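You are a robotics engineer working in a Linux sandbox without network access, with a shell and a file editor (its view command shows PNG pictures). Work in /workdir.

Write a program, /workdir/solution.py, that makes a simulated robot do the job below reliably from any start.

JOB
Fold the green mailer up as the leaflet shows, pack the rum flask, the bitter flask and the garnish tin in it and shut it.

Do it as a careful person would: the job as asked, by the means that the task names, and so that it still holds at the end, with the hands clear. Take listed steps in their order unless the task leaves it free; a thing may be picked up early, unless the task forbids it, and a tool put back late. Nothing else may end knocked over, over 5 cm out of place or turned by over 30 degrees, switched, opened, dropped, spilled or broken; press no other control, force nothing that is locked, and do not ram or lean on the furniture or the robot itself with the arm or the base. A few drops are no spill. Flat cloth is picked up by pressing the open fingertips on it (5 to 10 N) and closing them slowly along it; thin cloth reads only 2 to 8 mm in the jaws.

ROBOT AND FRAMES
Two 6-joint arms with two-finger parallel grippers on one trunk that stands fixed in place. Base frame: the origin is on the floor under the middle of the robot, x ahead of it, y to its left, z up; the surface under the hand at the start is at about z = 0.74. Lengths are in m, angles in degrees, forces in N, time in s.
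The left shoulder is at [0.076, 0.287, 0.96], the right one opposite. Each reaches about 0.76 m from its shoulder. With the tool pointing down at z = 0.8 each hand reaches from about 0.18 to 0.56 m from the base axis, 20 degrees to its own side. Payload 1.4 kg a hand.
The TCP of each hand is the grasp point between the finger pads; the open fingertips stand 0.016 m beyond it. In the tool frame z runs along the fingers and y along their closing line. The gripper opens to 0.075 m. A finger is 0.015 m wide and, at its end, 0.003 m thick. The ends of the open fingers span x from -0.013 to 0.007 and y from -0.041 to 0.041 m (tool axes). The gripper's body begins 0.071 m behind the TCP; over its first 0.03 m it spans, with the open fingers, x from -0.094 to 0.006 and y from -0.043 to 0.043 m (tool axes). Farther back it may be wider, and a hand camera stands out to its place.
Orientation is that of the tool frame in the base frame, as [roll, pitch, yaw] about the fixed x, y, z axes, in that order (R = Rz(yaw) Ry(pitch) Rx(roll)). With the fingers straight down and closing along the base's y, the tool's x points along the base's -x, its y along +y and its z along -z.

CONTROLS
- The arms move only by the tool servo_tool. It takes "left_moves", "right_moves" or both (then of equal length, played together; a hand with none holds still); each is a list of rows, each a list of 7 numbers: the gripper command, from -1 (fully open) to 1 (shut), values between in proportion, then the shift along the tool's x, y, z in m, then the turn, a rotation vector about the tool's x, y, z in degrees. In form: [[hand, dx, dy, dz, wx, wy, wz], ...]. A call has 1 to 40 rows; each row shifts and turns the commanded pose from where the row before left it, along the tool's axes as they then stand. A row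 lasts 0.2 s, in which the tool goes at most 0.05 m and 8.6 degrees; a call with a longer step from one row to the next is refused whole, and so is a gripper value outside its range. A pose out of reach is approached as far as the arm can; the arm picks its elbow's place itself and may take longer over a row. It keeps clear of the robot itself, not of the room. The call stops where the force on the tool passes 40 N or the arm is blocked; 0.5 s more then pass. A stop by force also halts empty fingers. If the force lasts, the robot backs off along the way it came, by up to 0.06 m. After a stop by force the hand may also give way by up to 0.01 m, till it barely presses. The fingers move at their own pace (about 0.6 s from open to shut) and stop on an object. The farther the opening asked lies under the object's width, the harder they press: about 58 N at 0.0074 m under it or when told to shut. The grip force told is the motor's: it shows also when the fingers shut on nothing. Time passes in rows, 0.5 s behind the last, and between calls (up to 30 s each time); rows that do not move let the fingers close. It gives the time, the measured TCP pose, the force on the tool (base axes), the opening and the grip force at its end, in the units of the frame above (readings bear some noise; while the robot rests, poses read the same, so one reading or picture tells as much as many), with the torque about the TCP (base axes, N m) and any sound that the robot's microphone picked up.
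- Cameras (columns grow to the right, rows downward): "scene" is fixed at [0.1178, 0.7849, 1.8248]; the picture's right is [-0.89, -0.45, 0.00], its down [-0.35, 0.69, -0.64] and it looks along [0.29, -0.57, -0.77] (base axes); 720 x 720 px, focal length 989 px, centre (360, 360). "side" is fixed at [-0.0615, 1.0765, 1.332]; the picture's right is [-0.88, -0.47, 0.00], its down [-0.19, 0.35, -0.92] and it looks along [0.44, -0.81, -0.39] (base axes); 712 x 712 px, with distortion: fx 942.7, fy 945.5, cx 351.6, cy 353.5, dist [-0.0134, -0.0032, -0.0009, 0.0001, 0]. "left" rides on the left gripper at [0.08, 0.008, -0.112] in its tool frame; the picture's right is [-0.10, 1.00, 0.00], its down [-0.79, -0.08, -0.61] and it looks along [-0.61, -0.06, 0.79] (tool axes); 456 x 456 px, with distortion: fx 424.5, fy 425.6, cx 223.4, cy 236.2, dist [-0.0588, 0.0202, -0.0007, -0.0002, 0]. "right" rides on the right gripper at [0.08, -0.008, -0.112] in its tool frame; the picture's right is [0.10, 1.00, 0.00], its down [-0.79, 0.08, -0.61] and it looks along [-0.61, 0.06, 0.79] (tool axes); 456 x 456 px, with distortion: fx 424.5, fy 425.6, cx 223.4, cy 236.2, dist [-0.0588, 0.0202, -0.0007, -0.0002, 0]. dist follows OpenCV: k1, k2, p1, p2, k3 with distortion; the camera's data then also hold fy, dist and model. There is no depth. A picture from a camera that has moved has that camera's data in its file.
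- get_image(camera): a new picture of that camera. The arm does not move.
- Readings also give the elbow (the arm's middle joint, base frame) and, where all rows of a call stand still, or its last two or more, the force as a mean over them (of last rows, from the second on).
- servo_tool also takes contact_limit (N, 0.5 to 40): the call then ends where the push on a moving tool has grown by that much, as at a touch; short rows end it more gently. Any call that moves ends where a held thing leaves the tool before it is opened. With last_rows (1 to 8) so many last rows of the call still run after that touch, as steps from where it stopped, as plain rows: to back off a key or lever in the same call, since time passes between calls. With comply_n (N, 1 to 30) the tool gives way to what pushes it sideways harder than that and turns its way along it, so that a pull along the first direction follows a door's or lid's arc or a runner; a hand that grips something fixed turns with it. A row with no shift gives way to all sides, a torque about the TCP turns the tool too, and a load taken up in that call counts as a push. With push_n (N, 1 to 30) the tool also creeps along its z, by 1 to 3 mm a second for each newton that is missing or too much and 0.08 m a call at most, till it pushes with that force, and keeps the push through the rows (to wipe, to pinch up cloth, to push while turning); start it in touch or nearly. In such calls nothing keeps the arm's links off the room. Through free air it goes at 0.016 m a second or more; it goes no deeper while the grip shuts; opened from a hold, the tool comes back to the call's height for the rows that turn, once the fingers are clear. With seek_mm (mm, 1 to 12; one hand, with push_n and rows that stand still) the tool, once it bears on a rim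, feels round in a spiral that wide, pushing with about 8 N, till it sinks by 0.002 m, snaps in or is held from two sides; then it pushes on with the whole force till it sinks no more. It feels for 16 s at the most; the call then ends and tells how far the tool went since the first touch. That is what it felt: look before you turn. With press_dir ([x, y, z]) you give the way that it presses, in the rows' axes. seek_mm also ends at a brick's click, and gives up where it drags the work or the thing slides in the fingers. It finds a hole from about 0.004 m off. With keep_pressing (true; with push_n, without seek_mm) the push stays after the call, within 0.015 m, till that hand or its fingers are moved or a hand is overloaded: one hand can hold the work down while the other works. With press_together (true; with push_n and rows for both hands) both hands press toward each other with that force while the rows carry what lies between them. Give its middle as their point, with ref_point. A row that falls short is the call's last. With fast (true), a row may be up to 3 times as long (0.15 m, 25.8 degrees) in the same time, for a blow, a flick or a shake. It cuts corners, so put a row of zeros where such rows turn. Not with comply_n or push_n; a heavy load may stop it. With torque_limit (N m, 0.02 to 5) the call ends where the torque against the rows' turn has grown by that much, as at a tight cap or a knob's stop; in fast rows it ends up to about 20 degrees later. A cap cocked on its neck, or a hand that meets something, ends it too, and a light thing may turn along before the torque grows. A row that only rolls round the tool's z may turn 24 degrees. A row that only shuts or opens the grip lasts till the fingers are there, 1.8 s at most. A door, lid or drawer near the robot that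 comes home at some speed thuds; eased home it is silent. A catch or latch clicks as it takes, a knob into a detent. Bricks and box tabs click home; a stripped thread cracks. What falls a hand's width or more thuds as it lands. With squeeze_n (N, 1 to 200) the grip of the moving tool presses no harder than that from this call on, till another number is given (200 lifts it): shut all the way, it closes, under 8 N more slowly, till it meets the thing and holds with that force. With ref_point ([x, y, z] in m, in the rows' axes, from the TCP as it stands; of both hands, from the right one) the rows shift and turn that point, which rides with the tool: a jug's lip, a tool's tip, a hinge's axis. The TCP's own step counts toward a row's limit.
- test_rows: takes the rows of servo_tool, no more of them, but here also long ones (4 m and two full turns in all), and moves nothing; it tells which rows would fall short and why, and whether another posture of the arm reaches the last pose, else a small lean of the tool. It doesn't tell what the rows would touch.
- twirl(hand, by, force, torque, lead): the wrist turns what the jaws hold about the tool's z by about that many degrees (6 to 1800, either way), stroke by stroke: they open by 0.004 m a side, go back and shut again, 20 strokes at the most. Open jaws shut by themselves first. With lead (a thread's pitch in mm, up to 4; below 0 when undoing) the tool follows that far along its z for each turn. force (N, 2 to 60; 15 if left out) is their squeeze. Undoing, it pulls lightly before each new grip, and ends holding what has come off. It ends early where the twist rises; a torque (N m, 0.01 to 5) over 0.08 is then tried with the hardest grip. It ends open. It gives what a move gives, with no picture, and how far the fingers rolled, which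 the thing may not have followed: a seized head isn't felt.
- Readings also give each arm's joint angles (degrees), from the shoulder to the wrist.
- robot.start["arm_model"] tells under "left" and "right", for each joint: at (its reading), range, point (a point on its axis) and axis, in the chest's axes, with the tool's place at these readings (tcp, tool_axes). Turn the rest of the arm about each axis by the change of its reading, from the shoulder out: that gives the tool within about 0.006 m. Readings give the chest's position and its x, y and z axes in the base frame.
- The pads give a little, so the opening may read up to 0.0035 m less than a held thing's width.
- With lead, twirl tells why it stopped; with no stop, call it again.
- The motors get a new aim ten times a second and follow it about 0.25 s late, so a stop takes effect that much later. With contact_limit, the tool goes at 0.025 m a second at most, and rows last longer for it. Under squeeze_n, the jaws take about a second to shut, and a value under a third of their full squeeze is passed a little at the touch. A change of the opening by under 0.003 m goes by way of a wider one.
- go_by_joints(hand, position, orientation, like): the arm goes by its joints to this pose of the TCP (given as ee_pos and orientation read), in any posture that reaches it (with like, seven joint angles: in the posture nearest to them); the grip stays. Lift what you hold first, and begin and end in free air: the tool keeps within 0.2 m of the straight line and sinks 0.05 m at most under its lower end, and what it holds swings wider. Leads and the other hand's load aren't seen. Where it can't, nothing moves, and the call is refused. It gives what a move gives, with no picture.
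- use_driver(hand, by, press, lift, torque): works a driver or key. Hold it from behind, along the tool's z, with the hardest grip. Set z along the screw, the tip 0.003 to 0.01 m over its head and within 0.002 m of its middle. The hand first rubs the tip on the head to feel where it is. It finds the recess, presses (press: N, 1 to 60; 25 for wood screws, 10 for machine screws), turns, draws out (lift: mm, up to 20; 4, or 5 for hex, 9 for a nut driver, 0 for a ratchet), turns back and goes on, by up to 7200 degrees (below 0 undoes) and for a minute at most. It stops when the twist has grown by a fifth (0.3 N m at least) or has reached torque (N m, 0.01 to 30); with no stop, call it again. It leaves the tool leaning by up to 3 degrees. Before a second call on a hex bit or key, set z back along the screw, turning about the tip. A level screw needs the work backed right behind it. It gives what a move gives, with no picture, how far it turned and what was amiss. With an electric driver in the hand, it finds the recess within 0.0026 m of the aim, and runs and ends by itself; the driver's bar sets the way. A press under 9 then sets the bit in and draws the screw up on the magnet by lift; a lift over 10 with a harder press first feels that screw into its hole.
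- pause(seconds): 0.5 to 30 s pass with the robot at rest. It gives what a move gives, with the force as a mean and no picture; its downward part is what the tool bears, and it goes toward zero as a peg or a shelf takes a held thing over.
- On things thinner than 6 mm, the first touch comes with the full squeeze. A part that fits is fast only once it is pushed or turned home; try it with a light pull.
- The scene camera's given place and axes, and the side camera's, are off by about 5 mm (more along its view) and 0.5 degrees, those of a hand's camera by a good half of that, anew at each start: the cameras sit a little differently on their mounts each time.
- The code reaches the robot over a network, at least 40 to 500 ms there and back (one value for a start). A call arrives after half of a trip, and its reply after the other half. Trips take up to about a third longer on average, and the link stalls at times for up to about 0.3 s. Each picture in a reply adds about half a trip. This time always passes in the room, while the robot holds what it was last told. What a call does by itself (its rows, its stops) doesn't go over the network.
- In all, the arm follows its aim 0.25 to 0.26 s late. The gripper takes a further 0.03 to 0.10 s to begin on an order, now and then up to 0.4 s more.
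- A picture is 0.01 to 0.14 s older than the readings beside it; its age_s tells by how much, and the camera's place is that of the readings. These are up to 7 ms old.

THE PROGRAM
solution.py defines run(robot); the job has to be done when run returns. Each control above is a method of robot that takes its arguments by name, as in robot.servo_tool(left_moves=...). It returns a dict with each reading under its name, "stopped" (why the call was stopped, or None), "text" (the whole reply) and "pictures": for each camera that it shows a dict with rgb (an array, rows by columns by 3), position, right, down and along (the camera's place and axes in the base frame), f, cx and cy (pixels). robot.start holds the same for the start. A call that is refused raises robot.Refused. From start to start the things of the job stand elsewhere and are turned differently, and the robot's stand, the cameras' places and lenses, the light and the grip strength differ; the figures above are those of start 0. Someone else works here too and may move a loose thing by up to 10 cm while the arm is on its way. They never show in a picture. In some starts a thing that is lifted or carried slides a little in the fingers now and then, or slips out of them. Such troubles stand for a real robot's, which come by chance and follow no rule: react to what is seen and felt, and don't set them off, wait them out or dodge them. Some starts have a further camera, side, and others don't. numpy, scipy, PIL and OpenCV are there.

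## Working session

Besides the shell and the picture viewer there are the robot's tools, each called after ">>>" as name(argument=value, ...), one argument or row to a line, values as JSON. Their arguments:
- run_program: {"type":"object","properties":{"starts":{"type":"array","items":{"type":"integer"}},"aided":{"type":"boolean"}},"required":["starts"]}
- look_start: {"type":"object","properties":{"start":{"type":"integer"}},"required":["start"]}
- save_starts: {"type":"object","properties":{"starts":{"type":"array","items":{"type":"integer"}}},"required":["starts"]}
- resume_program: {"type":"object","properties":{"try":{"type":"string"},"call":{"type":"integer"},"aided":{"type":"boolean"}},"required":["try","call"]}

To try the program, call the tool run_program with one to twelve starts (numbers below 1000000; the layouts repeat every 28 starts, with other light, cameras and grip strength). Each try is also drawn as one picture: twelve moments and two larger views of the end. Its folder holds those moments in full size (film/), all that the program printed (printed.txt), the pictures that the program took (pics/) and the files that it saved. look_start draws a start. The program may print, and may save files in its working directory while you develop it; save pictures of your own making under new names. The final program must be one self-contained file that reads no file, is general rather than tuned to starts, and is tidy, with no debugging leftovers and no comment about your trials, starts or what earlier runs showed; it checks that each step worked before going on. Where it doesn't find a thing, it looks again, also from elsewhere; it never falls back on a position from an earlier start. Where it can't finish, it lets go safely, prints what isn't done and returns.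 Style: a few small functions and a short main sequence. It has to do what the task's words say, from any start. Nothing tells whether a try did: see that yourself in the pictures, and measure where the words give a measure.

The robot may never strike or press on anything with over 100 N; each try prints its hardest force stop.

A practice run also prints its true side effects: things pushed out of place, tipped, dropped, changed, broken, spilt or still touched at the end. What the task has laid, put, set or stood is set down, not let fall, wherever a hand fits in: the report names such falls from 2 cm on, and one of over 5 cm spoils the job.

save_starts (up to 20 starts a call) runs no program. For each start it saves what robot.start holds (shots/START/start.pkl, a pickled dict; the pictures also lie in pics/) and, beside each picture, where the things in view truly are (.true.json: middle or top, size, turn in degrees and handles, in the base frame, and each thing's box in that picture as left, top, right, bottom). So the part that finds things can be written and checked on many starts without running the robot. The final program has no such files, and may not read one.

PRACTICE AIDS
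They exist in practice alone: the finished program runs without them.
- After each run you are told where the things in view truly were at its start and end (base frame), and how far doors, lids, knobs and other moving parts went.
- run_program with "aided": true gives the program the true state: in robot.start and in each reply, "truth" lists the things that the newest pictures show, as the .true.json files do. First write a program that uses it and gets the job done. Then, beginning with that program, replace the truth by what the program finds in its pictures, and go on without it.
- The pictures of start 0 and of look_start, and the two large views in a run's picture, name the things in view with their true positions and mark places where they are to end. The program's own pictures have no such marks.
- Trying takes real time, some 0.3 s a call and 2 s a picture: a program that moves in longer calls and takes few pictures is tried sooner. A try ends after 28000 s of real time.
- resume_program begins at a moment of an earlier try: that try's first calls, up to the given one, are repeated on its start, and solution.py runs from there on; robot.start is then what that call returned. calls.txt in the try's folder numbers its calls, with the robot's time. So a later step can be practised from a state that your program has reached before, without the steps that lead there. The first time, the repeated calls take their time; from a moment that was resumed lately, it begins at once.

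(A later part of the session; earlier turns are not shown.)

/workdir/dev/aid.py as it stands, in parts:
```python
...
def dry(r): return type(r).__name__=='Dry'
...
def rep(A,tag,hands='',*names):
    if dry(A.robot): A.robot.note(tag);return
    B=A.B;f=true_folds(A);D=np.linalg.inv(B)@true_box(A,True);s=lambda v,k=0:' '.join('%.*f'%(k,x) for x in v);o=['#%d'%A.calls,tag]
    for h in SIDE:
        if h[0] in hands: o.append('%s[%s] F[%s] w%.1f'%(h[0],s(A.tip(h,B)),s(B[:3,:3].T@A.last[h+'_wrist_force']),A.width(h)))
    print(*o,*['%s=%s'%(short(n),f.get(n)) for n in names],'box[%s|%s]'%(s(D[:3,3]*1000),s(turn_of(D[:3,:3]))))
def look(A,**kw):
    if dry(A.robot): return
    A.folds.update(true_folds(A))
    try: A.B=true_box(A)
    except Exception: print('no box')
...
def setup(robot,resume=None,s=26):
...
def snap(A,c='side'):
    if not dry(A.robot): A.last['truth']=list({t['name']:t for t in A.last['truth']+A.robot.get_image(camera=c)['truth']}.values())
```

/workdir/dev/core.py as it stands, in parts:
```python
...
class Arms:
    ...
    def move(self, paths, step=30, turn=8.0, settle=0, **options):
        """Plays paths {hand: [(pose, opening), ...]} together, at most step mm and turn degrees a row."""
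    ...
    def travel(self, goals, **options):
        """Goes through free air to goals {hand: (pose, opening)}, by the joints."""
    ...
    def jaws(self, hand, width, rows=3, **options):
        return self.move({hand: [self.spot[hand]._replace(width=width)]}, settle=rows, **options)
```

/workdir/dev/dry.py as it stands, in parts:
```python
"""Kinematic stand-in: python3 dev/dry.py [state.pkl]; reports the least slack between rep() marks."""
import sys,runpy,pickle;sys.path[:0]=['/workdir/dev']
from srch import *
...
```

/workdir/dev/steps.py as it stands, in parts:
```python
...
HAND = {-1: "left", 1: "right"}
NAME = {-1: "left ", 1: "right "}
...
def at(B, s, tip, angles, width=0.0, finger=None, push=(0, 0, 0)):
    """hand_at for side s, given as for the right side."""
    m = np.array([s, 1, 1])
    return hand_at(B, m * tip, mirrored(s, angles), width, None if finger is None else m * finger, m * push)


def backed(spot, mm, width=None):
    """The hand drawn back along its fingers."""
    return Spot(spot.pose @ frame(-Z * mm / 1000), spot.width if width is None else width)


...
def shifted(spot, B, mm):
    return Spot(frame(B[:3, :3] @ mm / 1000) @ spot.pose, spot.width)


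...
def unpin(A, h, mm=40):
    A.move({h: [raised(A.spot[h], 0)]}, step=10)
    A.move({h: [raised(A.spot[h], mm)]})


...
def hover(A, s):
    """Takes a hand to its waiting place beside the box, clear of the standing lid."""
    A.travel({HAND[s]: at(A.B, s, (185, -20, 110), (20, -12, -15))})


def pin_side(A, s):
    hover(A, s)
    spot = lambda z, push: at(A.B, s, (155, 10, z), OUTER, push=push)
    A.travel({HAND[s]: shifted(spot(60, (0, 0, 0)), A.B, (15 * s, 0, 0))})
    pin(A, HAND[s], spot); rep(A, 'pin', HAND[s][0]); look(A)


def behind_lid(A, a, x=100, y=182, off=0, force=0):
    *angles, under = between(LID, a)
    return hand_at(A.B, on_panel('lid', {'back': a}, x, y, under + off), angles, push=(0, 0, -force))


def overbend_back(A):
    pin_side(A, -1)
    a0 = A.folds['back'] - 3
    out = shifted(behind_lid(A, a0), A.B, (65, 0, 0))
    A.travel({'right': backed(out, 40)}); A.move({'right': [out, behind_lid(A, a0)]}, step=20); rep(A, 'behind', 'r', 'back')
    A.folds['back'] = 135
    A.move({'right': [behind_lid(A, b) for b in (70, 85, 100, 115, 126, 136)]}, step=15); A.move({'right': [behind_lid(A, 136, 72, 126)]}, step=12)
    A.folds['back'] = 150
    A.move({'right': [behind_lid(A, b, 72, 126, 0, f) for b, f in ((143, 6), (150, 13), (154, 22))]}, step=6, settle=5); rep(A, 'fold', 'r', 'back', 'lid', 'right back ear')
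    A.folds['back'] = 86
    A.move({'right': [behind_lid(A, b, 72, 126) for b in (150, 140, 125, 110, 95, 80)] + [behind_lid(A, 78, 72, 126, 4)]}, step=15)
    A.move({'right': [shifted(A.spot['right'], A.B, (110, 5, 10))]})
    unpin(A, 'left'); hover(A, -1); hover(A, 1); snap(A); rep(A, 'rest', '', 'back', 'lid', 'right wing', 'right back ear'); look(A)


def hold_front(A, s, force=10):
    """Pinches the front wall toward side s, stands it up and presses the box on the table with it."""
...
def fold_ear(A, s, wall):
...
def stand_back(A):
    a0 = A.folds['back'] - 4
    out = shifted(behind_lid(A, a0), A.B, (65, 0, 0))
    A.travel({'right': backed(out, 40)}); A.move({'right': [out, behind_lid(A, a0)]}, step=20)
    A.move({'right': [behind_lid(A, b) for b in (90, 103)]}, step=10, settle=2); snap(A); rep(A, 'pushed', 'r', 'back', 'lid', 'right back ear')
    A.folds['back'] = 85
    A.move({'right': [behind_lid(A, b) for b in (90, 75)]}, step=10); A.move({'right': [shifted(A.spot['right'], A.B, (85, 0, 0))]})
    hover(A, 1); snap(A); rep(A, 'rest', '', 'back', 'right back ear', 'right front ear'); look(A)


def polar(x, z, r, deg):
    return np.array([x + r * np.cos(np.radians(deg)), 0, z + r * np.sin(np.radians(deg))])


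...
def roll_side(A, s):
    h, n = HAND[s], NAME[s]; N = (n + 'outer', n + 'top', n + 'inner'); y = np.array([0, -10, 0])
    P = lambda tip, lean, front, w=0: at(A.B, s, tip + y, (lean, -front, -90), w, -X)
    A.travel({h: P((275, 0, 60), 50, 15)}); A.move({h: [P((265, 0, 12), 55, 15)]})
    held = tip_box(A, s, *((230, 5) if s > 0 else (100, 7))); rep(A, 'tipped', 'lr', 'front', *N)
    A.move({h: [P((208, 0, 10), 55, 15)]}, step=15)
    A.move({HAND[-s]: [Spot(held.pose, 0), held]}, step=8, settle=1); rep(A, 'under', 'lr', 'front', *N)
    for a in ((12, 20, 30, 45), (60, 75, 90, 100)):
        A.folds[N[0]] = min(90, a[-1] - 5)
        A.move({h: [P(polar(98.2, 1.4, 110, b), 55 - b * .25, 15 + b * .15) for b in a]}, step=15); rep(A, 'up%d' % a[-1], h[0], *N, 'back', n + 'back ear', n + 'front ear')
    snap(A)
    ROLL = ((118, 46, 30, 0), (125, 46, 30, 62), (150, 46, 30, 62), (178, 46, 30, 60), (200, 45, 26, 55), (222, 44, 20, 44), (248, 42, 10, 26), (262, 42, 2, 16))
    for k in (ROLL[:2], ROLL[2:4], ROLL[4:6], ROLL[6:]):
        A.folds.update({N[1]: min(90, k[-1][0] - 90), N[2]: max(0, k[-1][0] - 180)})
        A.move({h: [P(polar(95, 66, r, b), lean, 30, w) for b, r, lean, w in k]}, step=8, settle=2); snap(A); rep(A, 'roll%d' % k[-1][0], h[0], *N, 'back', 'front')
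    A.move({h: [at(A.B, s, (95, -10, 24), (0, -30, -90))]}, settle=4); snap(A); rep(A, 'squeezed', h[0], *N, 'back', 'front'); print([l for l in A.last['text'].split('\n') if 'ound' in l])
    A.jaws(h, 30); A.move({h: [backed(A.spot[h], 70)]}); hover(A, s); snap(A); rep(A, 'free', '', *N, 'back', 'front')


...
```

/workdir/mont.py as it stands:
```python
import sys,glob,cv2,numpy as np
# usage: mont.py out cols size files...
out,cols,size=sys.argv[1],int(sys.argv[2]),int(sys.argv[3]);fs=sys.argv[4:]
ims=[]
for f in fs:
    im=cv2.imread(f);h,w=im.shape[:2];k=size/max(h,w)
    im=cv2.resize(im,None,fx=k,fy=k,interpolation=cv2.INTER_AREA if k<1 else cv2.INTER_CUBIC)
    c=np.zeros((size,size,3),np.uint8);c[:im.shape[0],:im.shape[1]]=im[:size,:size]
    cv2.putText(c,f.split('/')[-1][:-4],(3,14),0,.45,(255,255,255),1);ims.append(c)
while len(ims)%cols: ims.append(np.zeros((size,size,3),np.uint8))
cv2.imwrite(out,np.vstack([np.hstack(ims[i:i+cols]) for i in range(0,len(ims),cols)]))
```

```bash
cd /workdir; cat > solution.py <<'E'
import sys; sys.path[:0]=['/workdir/dev']
from steps import *
def run(robot):
    A=setup(robot,(32,82))
    pin_side(A, -1)
    a0 = A.folds['back'] - 3
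    out = shifted(behind_lid(A, a0), A.B, (65, 0, 0))
    A.travel({'right': backed(out, 40)}); A.move({'right': [out, behind_lid(A, a0)]}, step=20); rep(A, 'behind', 'r', 'back')
    for hold,F in ((0,22),(15,22),(0,22),(3,30)):
        A.move({'right': [behind_lid(A, b) for b in (85, 100, 115, 126, 136)]}, step=15); A.move({'right': [behind_lid(A, 136, 72, 126)]}, step=12)
        A.move({'right': [behind_lid(A, b, 72, 126, 0, f) for b, f in ((143, 6), (150, 13), (154, F))]}, step=6, settle=2); rep(A, 'fold', 'r', 'back', 'lid', 'right back ear')
        if hold and not dry(robot):
            A.last=A.robot.pause(seconds=hold);snap(A,'scene');rep(A,'held','r','back','lid','right back ear')
        A.move({'right': [behind_lid(A, b, 72, 126) for b in (150, 140, 125, 110, 95, 80)] + [behind_lid(A, 70, 72, 126, 4)]}, step=15);rep(A,'rest','','back','lid')
        if not dry(robot):
            A.last=A.robot.pause(seconds=10);snap(A,'scene');rep(A,'later','','back','lid','right back ear')
        A.move({'right': [behind_lid(A, 70)]}, step=15)
E
python3 dev/dry.py | awk 'NF>2'
```

```text
  15 behind rjoint:7
  23 fold rjoint:6 r/right wing:5
  26 rest rjoint:4 r/right wing:1
  34 fold rjoint:5 r/right wing:1
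  37 rest rjoint:4 r/right wing:1
  46 fold rjoint:5 r/right wing:1
  49 rest rjoint:4 r/right wing:1
  58 fold rjoint:5 r/right wing:1
  61 rest rjoint:4 r/right wing:1
  62 end rjoint:5 r/right wing:1
```

>>> resume_program(
  try="032_start26",
  call=82,
  aided=true,
)

```text
start 26: the program ran to its end; ended at 294 s after 39 calls; force stops 0; side effects: gift box left side is still touched; picture: runs/039_start26/film.png
truly, at the start (base frame, m): green mailer middle [0.434, 0.072, 0.741], turned -97.0 degrees; rum flask middle [0.603, -0.36, 0.76], turned 101.0 degrees; green mailer inside top [0.437, 0.071, 0.743], turned -97.0 degrees; bitter flask middle [0.585, -0.27, 0.76], turned 97.0 degrees; garnish tin middle [0.567, -0.18, 0.759], turned 104.0 degrees; green mailer front wall middle [0.346, 0.082, 0.741], turned to 0.0 degrees (shut 90.0, open 0.0); green mailer right front ear middle [0.334, -0.038, 0.741], turned to -0.0 degrees (shut 90.0, open 0.0); green mailer left front ear middle [0.361, 0.201, 0.741], turned to -0.0 degrees (shut 90.0, open 0.0); green mailer right outer wall middle [0.419, -0.058, 0.741], turned to -0.0 degrees (shut 90.0, open 0.0); green mailer right wall top middle [0.415, -0.092, 0.741], turned to 0.0 degrees (shut 90.0, open 0.0); green mailer right inner wall middle [0.411, -0.126, 0.741], turned to 0.0 degrees (shut 90.0, open 0.0); green mailer left outer wall middle [0.448, 0.201, 0.741], turned to -0.0 degrees (shut 90.0, open 0.0); green mailer back wall middle [0.521, 0.062, 0.741], turned to -0.0 degrees (shut 90.0, open 0.0); green mailer right back ear middle [0.506, -0.057, 0.741], turned to 0.0 degrees (shut 90.0, open 0.0); green mailer left wall top middle [0.452, 0.235, 0.741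], turned to 0.0 degrees (shut 90.0, open 0.0); green mailer left inner wall middle [0.456, 0.269, 0.741], turned to 0.0 degrees (shut 90.0, open 0.0)
truly, at the end (base frame, m): green mailer middle [0.397, 0.251, 0.741], turned -89.0 degrees; rum flask middle [0.614, -0.35, 0.76], turned 89.0 degrees; green mailer inside top [0.401, 0.251, 0.743], turned -89.0 degrees; bitter flask middle [0.615, -0.258, 0.76], turned 85.0 degrees; garnish tin middle [0.616, -0.166, 0.759], turned 92.0 degrees; green mailer left wall top middle [0.395, 0.415, 0.741], turned to 0.8 degrees (shut 90.0, open 0.0); green mailer left outer wall middle [0.395, 0.381, 0.741], turned to -0.1 degrees (shut 90.0, open 0.0); green mailer left inner wall middle [0.394, 0.45, 0.742], turned to -0.0 degrees (shut 90.0, open 0.0); green mailer right lid wing middle [0.442, 0.141, 0.859], turned to 1.2 degrees (shut 90.0, open 0.0); green mailer left back ear middle [0.463, 0.367, 0.773], turned to -34.6 degrees (shut 90.0, open 0.0); green mailer left front ear middle [0.319, 0.369, 0.764], turned to -0.0 degrees (shut 90.0, open 0.0); green mailer right back ear middle [0.466, 0.136, 0.773], turned to -32.2 degrees (shut 90.0, open 0.0); green mailer left lid wing middle [0.439, 0.362, 0.859], turned to 0.6 degrees (shut 90.0, open 0.0); green mailer lid middle [0.441, 0.251, 0.859], turned to 1.3 degrees (shut 90.0, open 0.0); green mailer back wall middle [0.451, 0.251, 0.773], turned to 95.7 degrees (shut 90.0, open 0.0); green mailer tuck flap middle [0.431, 0.251, 0.941], turned to -1.2 degrees (shut 90.0, open 0.0)
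truly, parts that move: green mailer front wall turns from 90 (shut) to 0 (open) degrees: 0 at the start, 0 to 48.4 on the way, 48.4 at the end; green mailer right front ear turns from 90 (shut) to 0 (open) degrees: -0 at the start, -0 to -0 on the way, -0 at the end; green mailer left front ear turns from 90 (shut) to 0 (open) degrees: -0 at the start, -0 to -0 on the way, -0 at the end; green mailer right outer wall turns from 90 (shut) to 0 (open) degrees: -0 at the start, -0 to 0.4 on the way, 0 at the end; green mailer right wall top turns from 90 (shut) to 0 (open) degrees: 0 at the start, -0.1 to 0 on the way, -0 at the end; green mailer right inner wall turns from 90 (shut) to 0 (open) degrees: 0 at the start, 0 to 0 on the way, -0 at the end; green mailer left outer wall turns from 90 (shut) to 0 (open) degrees: -0 at the start, -0.1 to 0.2 on the way, -0.1 at the end; green mailer back wall turns from 90 (shut) to 0 (open) degrees: -0 at the start, -0 to 157.2 on the way, 95.7 at the end
resume left [ 0.4  0.2 -2.5]
resume right [1.  1.6 0.6]
#87 pin l[-158 10 -2] F[-1 0 15] w0.0 box[0 -0 -0|0 0 -0]
#89 behind r[101 156 83] F[3 -4 -1] w0.0 bk=51.3 box[-0 0 0|0 -0 0]
#92 fold r[68 4 31] F[1 1 21] w0.0 bk=146.9 lid=2.2 rbkE=-21.5 box[-0 -0 0|0 -0 0]
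#93 rest bk=82.2 lid=1.4 box[-0 -0 0|0 -0 0]
#95 later bk=82.2 lid=1.4 rbkE=-9.6 box[-0 -0 0|0 -0 0]
#99 fold r[70 3 30] F[-1 2 21] w0.0 bk=149.4 lid=None rbkE=-28.9 box[-0 -0 0|-2 -0 0]
#101 held r[72 0 24] F[-0 0 18] w0.0 bk=156.7 lid=None rbkE=-57.7 box[-0 -1 0|-2 -0 0]
#102 rest bk=95.4 lid=1.6 box[-0 -1 0|-0 -0 0]
#104 later bk=95.4 lid=1.6 rbkE=-32.0 box[-0 -1 0|-0 -0 0]
#108 fold r[72 0 25] F[-1 2 17] w0.0 bk=156.5 lid=None rbkE=-57.1 box[-0 -1 0|-2 -0 0]
#109 rest bk=95.3 lid=1.3 box[-0 -1 0|-0 -0 0]
#111 later bk=95.3 lid=1.3 rbkE=-32.0 box[-0 -1 0|-0 -0 0]
#115 fold r[76 -1 20] F[2 -2 26] w0.0 bk=157.2 lid=None rbkE=-58.0 box[-0 -1 0|-2 -0 0]
#117 held r[76 -1 20] F[2 -1 27] w0.0 bk=157.2 lid=None rbkE=-58.0 box[-0 -1 0|-2 -0 0]
#118 rest bk=95.8 lid=1.3 box[-0 -1 0|-0 -0 0]
#120 later bk=95.7 lid=1.3 rbkE=-32.2 box[-0 -1 0|-0 -0 0]
```

```bash
cd /workdir; cat > solution.py <<'E'
import sys; sys.path[:0]=['/workdir/dev']
from steps import *
def run(robot):
    A=setup(robot,(39,120))
    A.move({'right': [shifted(A.spot['right'], A.B, (110, 5, 10))]})
    unpin(A, 'left'); hover(A, -1); hover(A, 1); snap(A); rep(A, 'rest', '', 'back', 'lid', 'right wing', 'right back ear'); look(A)
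    hold_front(A,-1)
    fold_ear(A,1,'back');fold_ear(A,1,'front');stand_back(A)
    roll_side(A,1)
    snap(A,'right')
E
python3 dev/dry.py | awk 'NF>2'
```

```text
  10 rest r/right wing:3
  15 clamp ljoint:4
  30 fold178 hands:7
  50 fold165 r/front:5 r/right front ear:6
  51 fold178 r/front:4 r/right front ear:5
  60 rest r/front:4 r/right front ear:4
  69 pushed rjoint:7
  75 rest rjoint:7
```

>>> resume_program(
  try="039_start26",
  call=120,
  aided=true,
)

```text
start 26: the program ran to its end; ended at 405 s after 61 calls; force stops 0; side effects: gift box front is still touched; picture: runs/040_start26/film.png
truly, at the start (base frame, m): green mailer middle [0.434, 0.072, 0.741], turned -97.0 degrees; rum flask middle [0.603, -0.36, 0.76], turned 101.0 degrees; green mailer inside top [0.437, 0.071, 0.743], turned -97.0 degrees; bitter flask middle [0.585, -0.27, 0.76], turned 97.0 degrees; garnish tin middle [0.567, -0.18, 0.759], turned 104.0 degrees; green mailer front wall middle [0.346, 0.082, 0.741], turned to 0.0 degrees (shut 90.0, open 0.0); green mailer right front ear middle [0.334, -0.038, 0.741], turned to -0.0 degrees (shut 90.0, open 0.0); green mailer left front ear middle [0.361, 0.201, 0.741], turned to -0.0 degrees (shut 90.0, open 0.0); green mailer right outer wall middle [0.419, -0.058, 0.741], turned to -0.0 degrees (shut 90.0, open 0.0); green mailer right wall top middle [0.415, -0.092, 0.741], turned to 0.0 degrees (shut 90.0, open 0.0); green mailer right inner wall middle [0.411, -0.126, 0.741], turned to 0.0 degrees (shut 90.0, open 0.0); green mailer left outer wall middle [0.448, 0.201, 0.741], turned to -0.0 degrees (shut 90.0, open 0.0); green mailer back wall middle [0.521, 0.062, 0.741], turned to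 -0.0 degrees (shut 90.0, open 0.0); green mailer right back ear middle [0.506, -0.057, 0.741], turned to 0.0 degrees (shut 90.0, open 0.0); green mailer left wall top middle [0.452, 0.235, 0.741], turned to 0.0 degrees (shut 90.0, open 0.0); green mailer left inner wall middle [0.456, 0.269, 0.741], turned to 0.0 degrees (shut 90.0, open 0.0)
truly, at the end (base frame, m): green mailer middle [0.406, 0.255, 0.741], turned -89.0 degrees; rum flask middle [0.614, -0.35, 0.76], turned 89.0 degrees; green mailer inside top [0.41, 0.255, 0.743], turned -89.0 degrees; bitter flask middle [0.615, -0.258, 0.76], turned 85.0 degrees; garnish tin middle [0.616, -0.166, 0.759], turned 92.0 degrees; green mailer front wall middle [0.347, 0.254, 0.773], turned to 86.8 degrees (shut 90.0, open 0.0); green mailer left front ear middle [0.345, 0.374, 0.772], turned to 0.1 degrees (shut 90.0, open 0.0); green mailer right wall top middle [0.408, 0.16, 0.806], turned to 73.5 degrees (shut 90.0, open 0.0); green mailer left outer wall middle [0.403, 0.385, 0.742], turned to 0.7 degrees (shut 90.0, open 0.0); green mailer right lid wing middle [0.478, 0.147, 0.859], turned to 3.8 degrees (shut 90.0, open 0.0); green mailer back wall middle [0.466, 0.257, 0.773], turned to 82.8 degrees (shut 90.0, open 0.0); green mailer right front ear middle [0.374, 0.16, 0.773], turned to 89.5 degrees (shut 90.0, open 0.0); green mailer right outer wall middle [0.408, 0.157, 0.773], turned to 89.7 degrees (shut 90.0, open 0.0); green mailer right inner wall middle [0.408, 0.164, 0.775], turned to 105.6 degrees (shut 90.0, open 0.0); green mailer left wall top middle [0.402, 0.42, 0.742], turned to 0.7 degrees (shut 90.0, open 0.0); green mailer right back ear middle [0.443, 0.161, 0.775], turned to 89.5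 degrees (shut 90.0, open 0.0)
truly, parts that move: green mailer front wall turns from 90 (shut) to 0 (open) degrees: 0 at the start, 0 to 89.8 on the way, 86.8 at the end; green mailer right front ear turns from 90 (shut) to 0 (open) degrees: -0 at the start, -0 to 161.2 on the way, 89.5 at the end; green mailer left front ear turns from 90 (shut) to 0 (open) degrees: -0 at the start, -0 to 0.1 on the way, 0.1 at the end; green mailer right outer wall turns from 90 (shut) to 0 (open) degrees: -0 at the start, -0 to 90.4 on the way, 89.7 at the end; green mailer right wall top turns from 90 (shut) to 0 (open) degrees: 0 at the start, -0.1 to 77.4 on the way, 73.5 at the end; green mailer right inner wall turns from 90 (shut) to 0 (open) degrees: 0 at the start, 0 to 106.2 on the way, 105.6 at the end; green mailer left outer wall turns from 90 (shut) to 0 (open) degrees: -0 at the start, -0.1 to 2.4 on the way, 0.7 at the end; green mailer back wall turns from 90 (shut) to 0 (open) degrees: -0 at the start, -0 to 157.2 on the way, 82.8 at the end
resume left [ -0.5 -17.1  17.6]
resume right [2.8 2.5 4.4]
#126 rest bk=None lid=None rwing=1.3 rbkE=-32.1 box[-0 1 1|24 -0 0]
#129 clamp l[-45 -70 38] F[1 -1 5] w2.5 fr=65.5 box[1 5 -0|0 0 -1]
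#131 held l[-46 -60 41] F[0 -4 10] w2.5 fr=86.8 box[-0 0 0|0 0 -0]
#133 behind r[124 89 15] F[3 -5 2] w0.0 rbkE=-27.4 box[-0 0 0|0 0 0]
#134 fold120 r[82 18 12] F[5 -3 2] w0.0 rbkE=106.0 bk=90.9 box[-1 1 -0|0 -0 1]
#135 fold165 r[57 38 12] F[5 -3 2] w0.0 rbkE=154.0 bk=86.0 box[-1 1 -0|0 -0 1]
#136 fold178 r[55 47 13] F[4 -4 0] w0.0 rbkE=165.4 bk=84.2 box[-1 1 -0|0 -0 1]
#140 rest rbkE=85.9 bk=84.1 box[-1 1 -0|0 -0 1]
#142 behind r[137 -69 15] F[3 -1 1] w0.0 rfrE=-0.0 box[0 0 -0|0 0 -0]
#143 fold120 r[80 -18 17] F[1 -1 0] w0.0 rfrE=113.2 fr=86.9 box[0 -0 -0|0 0 -0]
#144 fold165 r[56 -39 18] F[-0 0 1] w0.0 rfrE=161.2 fr=86.9 box[0 0 -0|0 0 0]
#145 fold178 r[54 -40 18] F[0 5 -1] w0.0 rfrE=161.2 fr=86.8 box[0 -0 -0|0 0 -0]
#149 rest rfrE=87.6 fr=86.9 box[0 -0 -0|0 0 -0]
#153 pushed r[99 42 126] F[3 -3 0] w0.0 bk=92.4 lid=7.5 rbkE=85.9 box[-0 0 3|3 0 0]
#157 rest bk=92.4 rbkE=None rfrE=87.6 box[0 0 0|0 -0 -0]
#161 tipped l[-51 -58 58] F[0 -2 1] w2.5 r[264 -10 10] F[0 -1 1] w0.0 fr=81.9 router=0.1 rtop=-0.0 rinner=-0.0 box[-1 1 14|-5 -4 -1]
#163 under l[-48 -58 41] F[-6 1 12] w2.5 r[209 -10 9] F[3 -2 1] w0.0 fr=87.1 router=7.4 rtop=4.9 rinner=4.4 box[-3 2 0|0 0 -0]
#164 up45 r[179 -8 76] F[2 1 -2] w0.0 router=33.8 rtop=11.1 rinner=10.2 bk=91.2 rbkE=86.5 rfrE=87.5 box[-3 2 -0|0 -0 -0]
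#165 up100 r[83 -10 108] F[5 -2 1] w0.0 router=90.4 rtop=8.0 rinner=6.4 bk=81.2 rbkE=90.1 rfrE=90.1 box[-4 3 -0|0 -0 1]
#168 roll125 r[92 -1 92] F[-2 1 2] w61.5 router=90.4 rtop=28.1 rinner=12.5 bk=81.1 fr=87.0 box[-4 2 -0|0 -0 1]
#170 roll178 r[72 -2 59] F[3 -0 4] w59.9 router=90.4 rtop=64.9 rinner=26.3 bk=81.7 fr=87.0 box[-4 2 -0|0 -0 1]
#172 roll222 r[73 -1 39] F[2 -2 3] w44.9 router=90.3 rtop=70.7 rinner=59.4 bk=82.4 fr=87.0 box[-4 2 -0|0 -0 1]
#174 roll262 r[87 -3 31] F[3 -2 3] w16.2 router=89.1 rtop=77.4 rinner=92.5 bk=82.8 fr=87.0 box[-4 2 -0|0 0 1]
#176 squeezed r[90 -4 30] F[4 -1 5] w8.6 router=89.8 rtop=74.1 rinner=106.2 bk=82.8 fr=86.8 box[-4 3 -0|0 0 0]
[]
#180 free router=89.7 rtop=73.5 rinner=105.6 bk=82.8 fr=86.8 box[-4 3 -0|0 0 0]
```

```bash
cd /workdir; ls runs/040_start26/pics; python3 mont.py pics/m.png 3 520 $(ls runs/040_start26/pics/*side.png | tail -7| head -4) $(ls runs/040_start26/pics/*side.png | tail -1) $(ls runs/040_start26/pics/*right.png | tail -1); tail -12 runs/040_start26/calls.txt | cut -c1-200
```

```text
158_scene.json
158_scene.png
164_side.json
164_side.png
180_side.json
180_side.png
190_side.json
190_side.png
195_side.json
195_side.png
199_side.json
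199_side.png
209_side.json
209_side.png
211_side.json
211_side.png
213_side.json
213_side.png
215_side.json
215_side.png
217_side.json
217_side.png
219_side.json
219_side.png
223_side.json
223_side.png
224_right.json
224_right.png
170 390.2 s get_image
171 392.2 s servo_tool
172 392.4 s get_image
173 394.1 s servo_tool
174 394.3 s get_image
175 396.1 s servo_tool
176 396.3 s get_image
177 398.5 s servo_tool
178 399.8 s servo_tool
179 404.2 s servo_tool
180 404.3 s get_image
181 404.6 s get_image
```

View /workdir/pics/m.png

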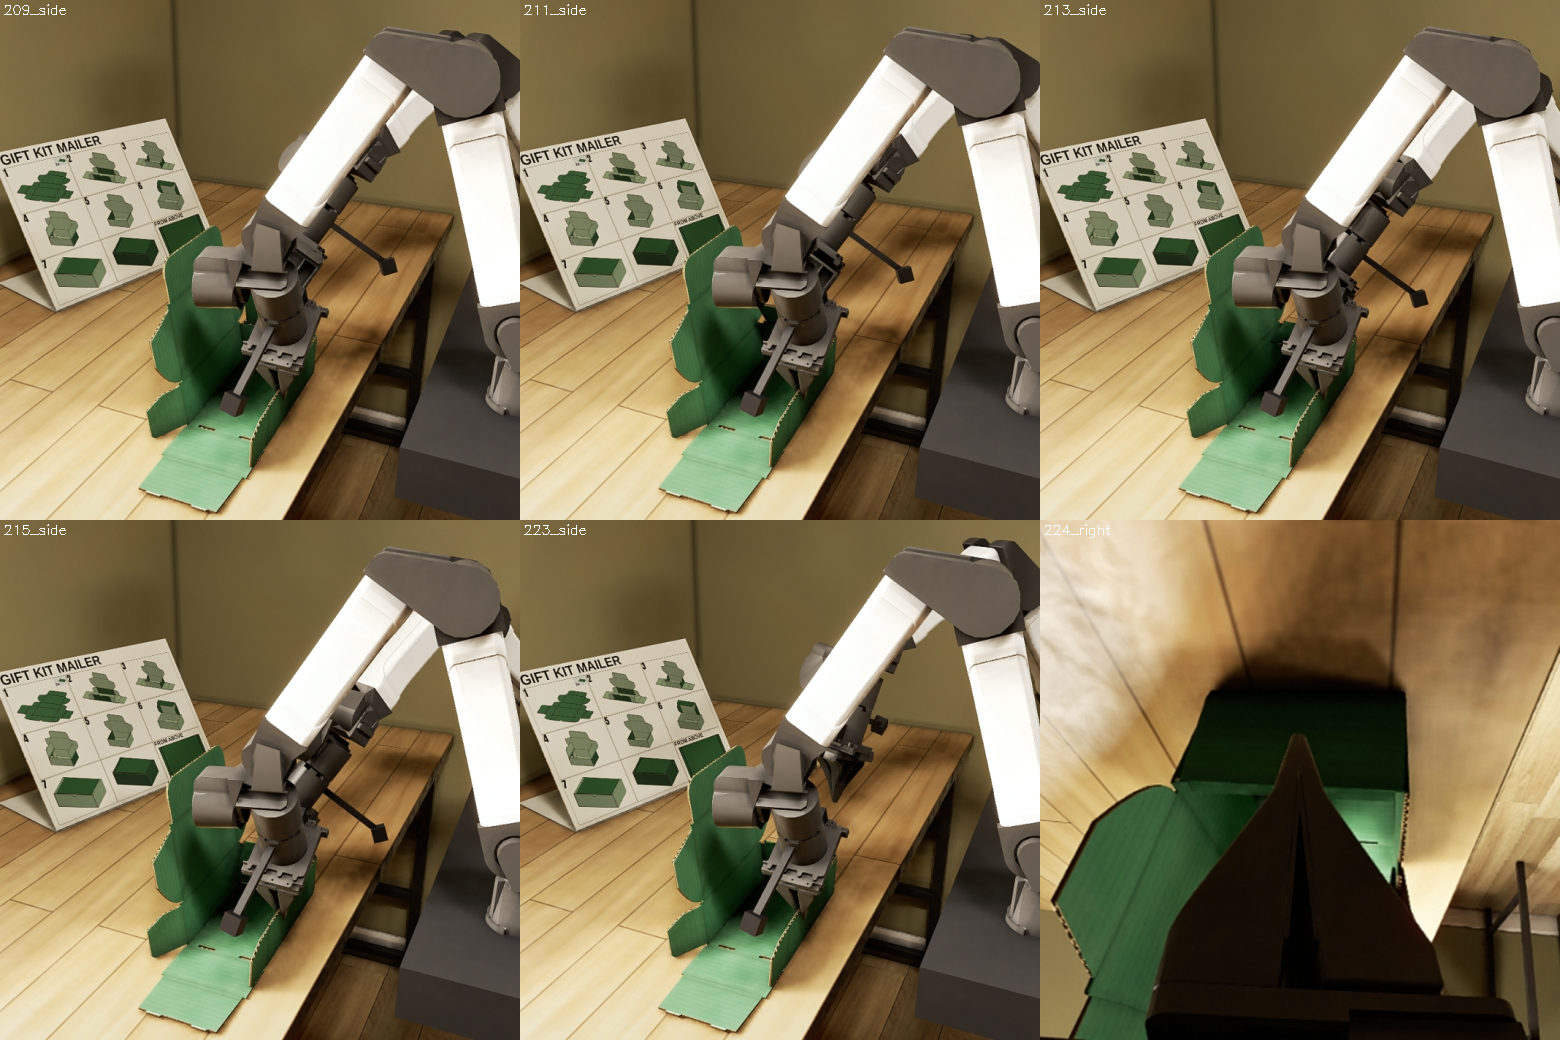

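```bash
cd /workdir; python3 - <<'E'
import re
s=open('dev/steps.py').read()
s=s.replace("A.move({'right': [behind_lid(A, b) for b in (90, 103)]}, step=10, settle=2); snap(A)","A.move({'right': [behind_lid(A, 89)]}, step=6, settle=2); snap(A)")
s=s.replace("A.move({'right': [behind_lid(A, b) for b in (90, 75)]}, step=10)","A.move({'right': [behind_lid(A, 78)]}, step=10)")
s=s.replace("    a0 = A.folds['back'] - 4\n","    a0 = min(A.folds['back'], 84) - 6\n")
s=s.replace("for a in ((12, 20, 30, 45), (60, 75, 90, 100)):","for a in ((12, 20, 30, 45), (60, 70), (80,), (90,), (100,)):")
s=s.replace("h[0], *N, 'back', n + 'back ear', n + 'front ear')","h[0], *N, 'back', 'lid', n + 'wing', n + 'back ear', n + 'front ear')")
open('dev/steps.py','w').write(s)
E
cat > solution.py <<'E'
import sys; sys.path[:0]=['/workdir/dev']
from steps import *
def run(robot):
    A=setup(robot,(40,149))
    stand_back(A)
    roll_side(A,1)
    snap(A,'right')
E
python3 dev/dry.py | awk 'NF>2'
```

```text
   7 pushed rjoint:4
  12 rest rjoint:5
```

>>> resume_program(
  try="040_start26",
  call=149,
  aided=true,
)

```text
start 26: the program ran to its end; ended at 405 s after 35 calls; force stops 0; side effects: gift box front is still touched; picture: runs/041_start26/film.png
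truly, at the start (base frame, m): green mailer middle [0.434, 0.072, 0.741], turned -97.0 degrees; rum flask middle [0.603, -0.36, 0.76], turned 101.0 degrees; green mailer inside top [0.437, 0.071, 0.743], turned -97.0 degrees; bitter flask middle [0.585, -0.27, 0.76], turned 97.0 degrees; garnish tin middle [0.567, -0.18, 0.759], turned 104.0 degrees; green mailer front wall middle [0.346, 0.082, 0.741], turned to 0.0 degrees (shut 90.0, open 0.0); green mailer right front ear middle [0.334, -0.038, 0.741], turned to -0.0 degrees (shut 90.0, open 0.0); green mailer left front ear middle [0.361, 0.201, 0.741], turned to -0.0 degrees (shut 90.0, open 0.0); green mailer right outer wall middle [0.419, -0.058, 0.741], turned to -0.0 degrees (shut 90.0, open 0.0); green mailer right wall top middle [0.415, -0.092, 0.741], turned to 0.0 degrees (shut 90.0, open 0.0); green mailer right inner wall middle [0.411, -0.126, 0.741], turned to 0.0 degrees (shut 90.0, open 0.0); green mailer left outer wall middle [0.448, 0.201, 0.741], turned to -0.0 degrees (shut 90.0, open 0.0); green mailer back wall middle [0.521, 0.062, 0.741], turned to -0.0 degrees (shut 90.0, open 0.0); green mailer right back ear middle [0.506, -0.057, 0.741], turned to 0.0 degrees (shut 90.0, open 0.0); green mailer left wall top middle [0.452, 0.235, 0.741], turned to 0.0 degrees (shut 90.0, open 0.0); green mailer left inner wall middle [0.456, 0.269, 0.741], turned to 0.0 degrees (shut 90.0, open 0.0)
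truly, at the end (base frame, m): green mailer middle [0.405, 0.254, 0.741], turned -89.0 degrees; rum flask middle [0.614, -0.35, 0.76], turned 89.0 degrees; green mailer inside top [0.409, 0.254, 0.743], turned -89.0 degrees; bitter flask middle [0.615, -0.258, 0.76], turned 85.0 degrees; garnish tin middle [0.616, -0.166, 0.759], turned 92.0 degrees; green mailer front wall middle [0.347, 0.253, 0.773], turned to 86.8 degrees (shut 90.0, open 0.0); green mailer left front ear middle [0.345, 0.373, 0.772], turned to 0.1 degrees (shut 90.0, open 0.0); green mailer right wall top middle [0.407, 0.114, 0.791], turned to 56.7 degrees (shut 90.0, open 0.0); green mailer right inner wall middle [0.407, 0.138, 0.815], turned to 34.5 degrees (shut 90.0, open 0.0); green mailer left outer wall middle [0.403, 0.384, 0.742], turned to 0.6 degrees (shut 90.0, open 0.0); green mailer right lid wing middle [0.468, 0.145, 0.86], turned to -0.3 degrees (shut 90.0, open 0.0); green mailer right outer wall middle [0.407, 0.135, 0.765], turned to 47.3 degrees (shut 90.0, open 0.0); green mailer back wall middle [0.463, 0.255, 0.773], turned to 87.2 degrees (shut 90.0, open 0.0); green mailer right front ear middle [0.373, 0.158, 0.773], turned to 87.6 degrees (shut 90.0, open 0.0); green mailer left wall top middle [0.403, 0.419, 0.742], turned to 0.8 degrees (shut 90.0, open 0.0); green mailer lid middle [0.467, 0.255, 0.859], turned to 0.7 degrees (shut 90.0, open 0.0)
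truly, parts that move: green mailer front wall turns from 90 (shut) to 0 (open) degrees: 0 at the start, 0 to 87.3 on the way, 86.8 at the end; green mailer right front ear turns from 90 (shut) to 0 (open) degrees: -0 at the start, -0 to 161.9 on the way, 87.6 at the end; green mailer left front ear turns from 90 (shut) to 0 (open) degrees: -0 at the start, -0 to 0.1 on the way, 0.1 at the end; green mailer right outer wall turns from 90 (shut) to 0 (open) degrees: -0 at the start, -0 to 90.4 on the way, 47.3 at the end; green mailer right wall top turns from 90 (shut) to 0 (open) degrees: 0 at the start, 0 to 98.3 on the way, 56.7 at the end; green mailer right inner wall turns from 90 (shut) to 0 (open) degrees: 0 at the start, 0 to 64.6 on the way, 34.5 at the end; green mailer left outer wall turns from 90 (shut) to 0 (open) degrees: -0 at the start, -0.1 to 2.4 on the way, 0.6 at the end; green mailer back wall turns from 90 (shut) to 0 (open) degrees: -0 at the start, -0 to 95.7 on the way, 87.2 at the end
resume left [ 3.4 -5.   5. ]
resume right [ 1.3  0.3 -0. ]
#153 pushed r[100 69 128] F[4 -5 1] w0.0 bk=87.3 lid=0.9 rbkE=86.6 box[-0 0 0|0 0 0]
#157 rest bk=87.3 rbkE=86.6 rfrE=87.6 box[0 0 -0|0 -0 0]
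#161 tipped l[-51 -57 58] F[2 -2 0] w2.3 r[264 -9 11] F[0 -1 1] w0.0 fr=82.1 router=0.0 rtop=0.0 rinner=-0.0 box[-2 2 14|-4 -4 -0]
#163 under l[-48 -58 41] F[-4 2 10] w2.3 r[209 -9 9] F[3 -2 1] w0.0 fr=86.8 router=7.3 rtop=4.8 rinner=4.4 box[-4 2 -0|0 -0 0]
#164 up45 r[178 -8 77] F[-0 3 -4] w0.0 router=34.3 rtop=10.5 rinner=9.6 bk=87.3 lid=None rwing=-0.3 rbkE=86.6 rfrE=87.5 box[-4 2 -0|0 -0 0]
#165 up70 r[139 -8 104] F[1 1 -0] w0.0 router=60.1 rtop=8.0 rinner=7.2 bk=87.3 lid=None rwing=-0.3 rbkE=86.6 rfrE=87.5 box[-4 2 -0|0 0 0]
#166 up80 r[120 -9 109] F[4 -3 1] w0.0 router=70.4 rtop=7.6 rinner=6.7 bk=87.3 lid=None rwing=-0.3 rbkE=87.2 rfrE=87.5 box[-4 2 -0|0 0 0]
#167 up90 r[101 -9 111] F[-4 5 0] w0.0 router=80.9 rtop=6.9 rinner=6.0 bk=87.3 lid=0.8 rwing=-0.3 rbkE=88.5 rfrE=88.4 box[-4 3 -0|1 -0 0]
#168 up100 r[83 -9 109] F[7 -3 0] w0.0 router=90.4 rtop=8.0 rinner=6.4 bk=87.3 lid=0.8 rwing=-0.3 rbkE=90.0 rfrE=90.0 box[-4 3 -0|0 -0 1]
#171 roll125 r[92 -1 93] F[-2 1 2] w61.7 router=90.4 rtop=27.6 rinner=12.2 bk=87.3 fr=86.8 box[-4 3 -0|0 -0 1]
#173 roll178 r[72 -1 59] F[2 -2 3] w59.7 router=90.4 rtop=77.5 rinner=11.7 bk=87.3 fr=86.8 box[-4 3 -0|0 -0 1]
#175 roll222 r[74 -1 39] F[2 -2 3] w43.9 router=89.4 rtop=98.3 rinner=28.2 bk=87.3 fr=86.8 box[-4 3 -0|0 -0 0]
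#177 roll262 r[85 -3 35] F[-2 1 8] w19.1 router=89.1 rtop=97.8 rinner=63.4 bk=87.3 fr=86.8 box[-4 3 -0|0 -0 1]
#179 squeezed r[85 -4 35] F[6 -1 9] w18.7 router=89.1 rtop=97.0 rinner=64.6 bk=87.3 fr=86.8 box[-4 3 -0|0 -0 1]
[]
#183 free router=47.3 rtop=56.7 rinner=34.5 bk=87.2 fr=86.8 box[-3 2 -0|0 -0 0]
```

```bash
cd /workdir; cat > solution.py <<'E'
import sys; sys.path[:0]=['/workdir/dev']
from steps import *
def run(robot):
    A=setup(robot,(41,175));s=1
    h, n = HAND[s], NAME[s]; N = (n + 'outer', n + 'top', n + 'inner')
    P = lambda tip, lean, front, w=0: at(A.B, s, tip + (0,-3,0), (lean, -front, -90), w, -X)
    for b,r,lean,w in ((225,52,20,55),(240,54,12,40),(252,54,6,27),(262,54,2,16)):
        A.move({h: [P(polar(95, 66, r, b), lean, 30, w)]}, step=8, settle=2); rep(A, 'roll%d' % b, h[0], *N, 'back', 'front')
    A.move({h: [at(A.B, s, (95, -3, 13), (0, -30, -90))]}, settle=4); snap(A); rep(A, 'squeezed', h[0], *N, 'back', 'front')
    A.jaws(h, 30); rep(A, 'open', h[0], *N);A.move({h: [backed(A.spot[h], 80)]}); snap(A); rep(A, 'free', '', *N, 'back', 'front')
    Q=lambda z,f=0: at(A.B,s,(91,-15,z),(10,-10,-15),push=(0,0,-f))
    A.travel({h:Q(90)});A.move({h:[Q(68)]},step=6,settle=1);rep(A,'on',h[0],*N)
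    for f in (6,12,18,25):
        A.move({h:[Q(66,f)]},step=6,settle=1);rep(A,'press%d'%f,h[0],*N)
    A.move({h:[Q(90)]});hover(A,s);snap(A,'right');rep(A, 'free', '', *N, 'back', 'front')
E
python3 dev/dry.py | awk 'NF>2'; sed -n 1,3p runs/041_start26/calls.txt
```

```text
   2 roll240 r/right outer:6 r/right top:6 r/right inner:7
   4 roll252 r/right front ear:7 r/right outer:5 r/right top:4 r/right inner:6
   5 roll262 r/right front ear:6 r/right outer:5 r/right top:4 r/right inner:5
   6 squeezed r/right front ear:8 r/right outer:4 r/right top:4 r/right inner:4
   8 open r/right front ear:8 r/right outer:4 r/right top:4 r/right inner:4
  14 on rjoint:3 hands:-8
  15 press6 rjoint:3 hands:-9
  16 press12 rjoint:3 hands:-9
  17 press18 rjoint:3 hands:-9
  18 press25 rjoint:3 hands:-9
  22 free rjoint:4 hands:7
1 3.5 s servo_tool
2 8.4 s servo_tool
3 9.4 s servo_tool
```

>>> resume_program(
  try="041_start26",
  call=175,
  aided=true,
)

```text
start 26: the program ran to its end; ended at 420 s after 18 calls; force stops 0; side effects: gift box front is still touched; picture: runs/042_start26/film.png
truly, at the start (base frame, m): green mailer middle [0.434, 0.072, 0.741], turned -97.0 degrees; rum flask middle [0.603, -0.36, 0.76], turned 101.0 degrees; green mailer inside top [0.437, 0.071, 0.743], turned -97.0 degrees; bitter flask middle [0.585, -0.27, 0.76], turned 97.0 degrees; garnish tin middle [0.567, -0.18, 0.759], turned 104.0 degrees; green mailer front wall middle [0.346, 0.082, 0.741], turned to 0.0 degrees (shut 90.0, open 0.0); green mailer right front ear middle [0.334, -0.038, 0.741], turned to -0.0 degrees (shut 90.0, open 0.0); green mailer left front ear middle [0.361, 0.201, 0.741], turned to -0.0 degrees (shut 90.0, open 0.0);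 green mailer right outer wall middle [0.419, -0.058, 0.741], turned to -0.0 degrees (shut 90.0, open 0.0); green mailer right wall top middle [0.415, -0.092, 0.741], turned to 0.0 degrees (shut 90.0, open 0.0); green mailer right inner wall middle [0.411, -0.126, 0.741], turned to 0.0 degrees (shut 90.0, open 0.0); green mailer left outer wall middle [0.448, 0.201, 0.741], turned to -0.0 degrees (shut 90.0, open 0.0); green mailer back wall middle [0.521, 0.062, 0.741], turned to -0.0 degrees (shut 90.0, open 0.0); green mailer right back ear middle [0.506, -0.057, 0.741], turned to 0.0 degrees (shut 90.0, open 0.0); green mailer left wall top middle [0.452, 0.235, 0.741], turned to 0.0 degrees (shut 90.0, open 0.0); green mailer left inner wall middle [0.456, 0.269, 0.741], turned to 0.0 degrees (shut 90.0, open 0.0)
truly, at the end (base frame, m): green mailer middle [0.406, 0.255, 0.741], turned -89.0 degrees; rum flask middle [0.614, -0.35, 0.76], turned 89.0 degrees; green mailer inside top [0.41, 0.255, 0.743], turned -89.0 degrees; bitter flask middle [0.615, -0.258, 0.76], turned 85.0 degrees; garnish tin middle [0.616, -0.166, 0.759], turned 92.0 degrees; green mailer front wall middle [0.347, 0.254, 0.773], turned to 86.7 degrees (shut 90.0, open 0.0); green mailer left front ear middle [0.345, 0.374, 0.772], turned to 0.1 degrees (shut 90.0, open 0.0); green mailer left outer wall middle [0.403, 0.385, 0.742], turned to 0.6 degrees (shut 90.0, open 0.0); green mailer right wall top middle [0.407, 0.16, 0.805], turned to 80.6 degrees (shut 90.0, open 0.0); green mailer right lid wing middle [0.469, 0.146, 0.86], turned to -0.2 degrees (shut 90.0, open 0.0); green mailer back wall middle [0.464, 0.256, 0.773], turned to 87.3 degrees (shut 90.0, open 0.0); green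 mailer right front ear middle [0.374, 0.159, 0.773], turned to 89.5 degrees (shut 90.0, open 0.0); green mailer right outer wall middle [0.408, 0.156, 0.773], turned to 89.6 degrees (shut 90.0, open 0.0); green mailer right inner wall middle [0.407, 0.163, 0.775], turned to 98.6 degrees (shut 90.0, open 0.0); green mailer left wall top middle [0.402, 0.42, 0.742], turned to 0.7 degrees (shut 90.0, open 0.0); green mailer lid middle [0.467, 0.256, 0.859], turned to 0.8 degrees (shut 90.0, open 0.0)
truly, parts that move: green mailer front wall turns from 90 (shut) to 0 (open) degrees: 0 at the start, 0 to 87.3 on the way, 86.7 at the end; green mailer right front ear turns from 90 (shut) to 0 (open) degrees: -0 at the start, -0 to 90 on the way, 89.5 at the end; green mailer left front ear turns from 90 (shut) to 0 (open) degrees: -0 at the start, -0 to 0.1 on the way, 0.1 at the end; green mailer right outer wall turns from 90 (shut) to 0 (open) degrees: -0 at the start, -0 to 90.4 on the way, 89.6 at the end; green mailer right wall top turns from 90 (shut) to 0 (open) degrees: 0 at the start, 0 to 99.1 on the way, 80.6 at the end; green mailer right inner wall turns from 90 (shut) to 0 (open) degrees: 0 at the start, 0 to 107.8 on the way, 98.6 at the end; green mailer left outer wall turns from 90 (shut) to 0 (open) degrees: -0 at the start, -0 to 2.4 on the way, 0.6 at the end; green mailer back wall turns from 90 (shut) to 0 (open) degrees: -0 at the start, -0 to 87.3 on the way, 87.3 at the end
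resume left [ 5.1 -2.7  5.1]
resume right [4.6 8.8 9.5]
#176 roll225 r[85 -1 19] F[2 -3 2] w54.7 router=90.1 rtop=99.0 rinner=44.9 bk=87.3 fr=86.8 box[0 0 -0|0 0 -0]
#177 roll240 r[89 -3 12] F[3 -2 2] w39.9 router=90.0 rtop=98.8 rinner=60.4 bk=87.3 fr=86.8 box[0 0 -0|0 0 -0]
#178 roll252 r[86 -4 13] F[3 -3 5] w28.0 router=89.4 rtop=98.1 rinner=62.6 bk=87.3 fr=86.8 box[0 0 -0|0 0 -0]
#179 roll262 r[92 -4 13] F[4 -4 7] w17.4 router=89.2 rtop=75.9 rinner=95.0 bk=87.3 fr=86.8 box[0 0 -0|0 0 -0]
#181 squeezed r[96 -5 13] F[5 -3 7] w8.4 router=90.3 rtop=72.4 rinner=107.8 bk=87.3 fr=86.7 box[0 0 -0|0 0 -0]
#182 open r[97 -5 11] F[-3 2 -0] w30.4 router=89.6 rtop=78.2 rinner=101.0 box[0 1 -0|0 0 -0]
#184 free router=89.6 rtop=79.9 rinner=99.4 bk=87.3 fr=86.7 box[0 0 -0|0 0 -0]
  HEARD heard: click, click
#186 on r[98 -20 67] F[-1 1 11] w0.0 router=90.4 rtop=80.6 rinner=98.7 box[0 0 -0|0 -0 0]
#187 press6 r[99 -20 66] F[0 -1 18] w0.0 router=90.4 rtop=80.6 rinner=98.7 box[0 0 -0|0 -0 0]
#188 press12 r[100 -21 63] F[1 -2 23] w0.0 router=90.4 rtop=80.6 rinner=98.7 box[0 1 -0|0 -0 0]
#189 press18 r[101 -22 59] F[4 -3 27] w0.0 router=90.4 rtop=80.6 rinner=98.7 box[0 1 -0|0 -0 0]
#190 press25 r[102 -23 55] F[5 -4 30] w0.0 router=90.4 rtop=80.6 rinner=98.7 box[0 1 -0|0 -0 0]
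#193 free router=89.6 rtop=80.6 rinner=98.6 bk=87.3 fr=86.7 box[0 1 -0|0 -0 0]
```

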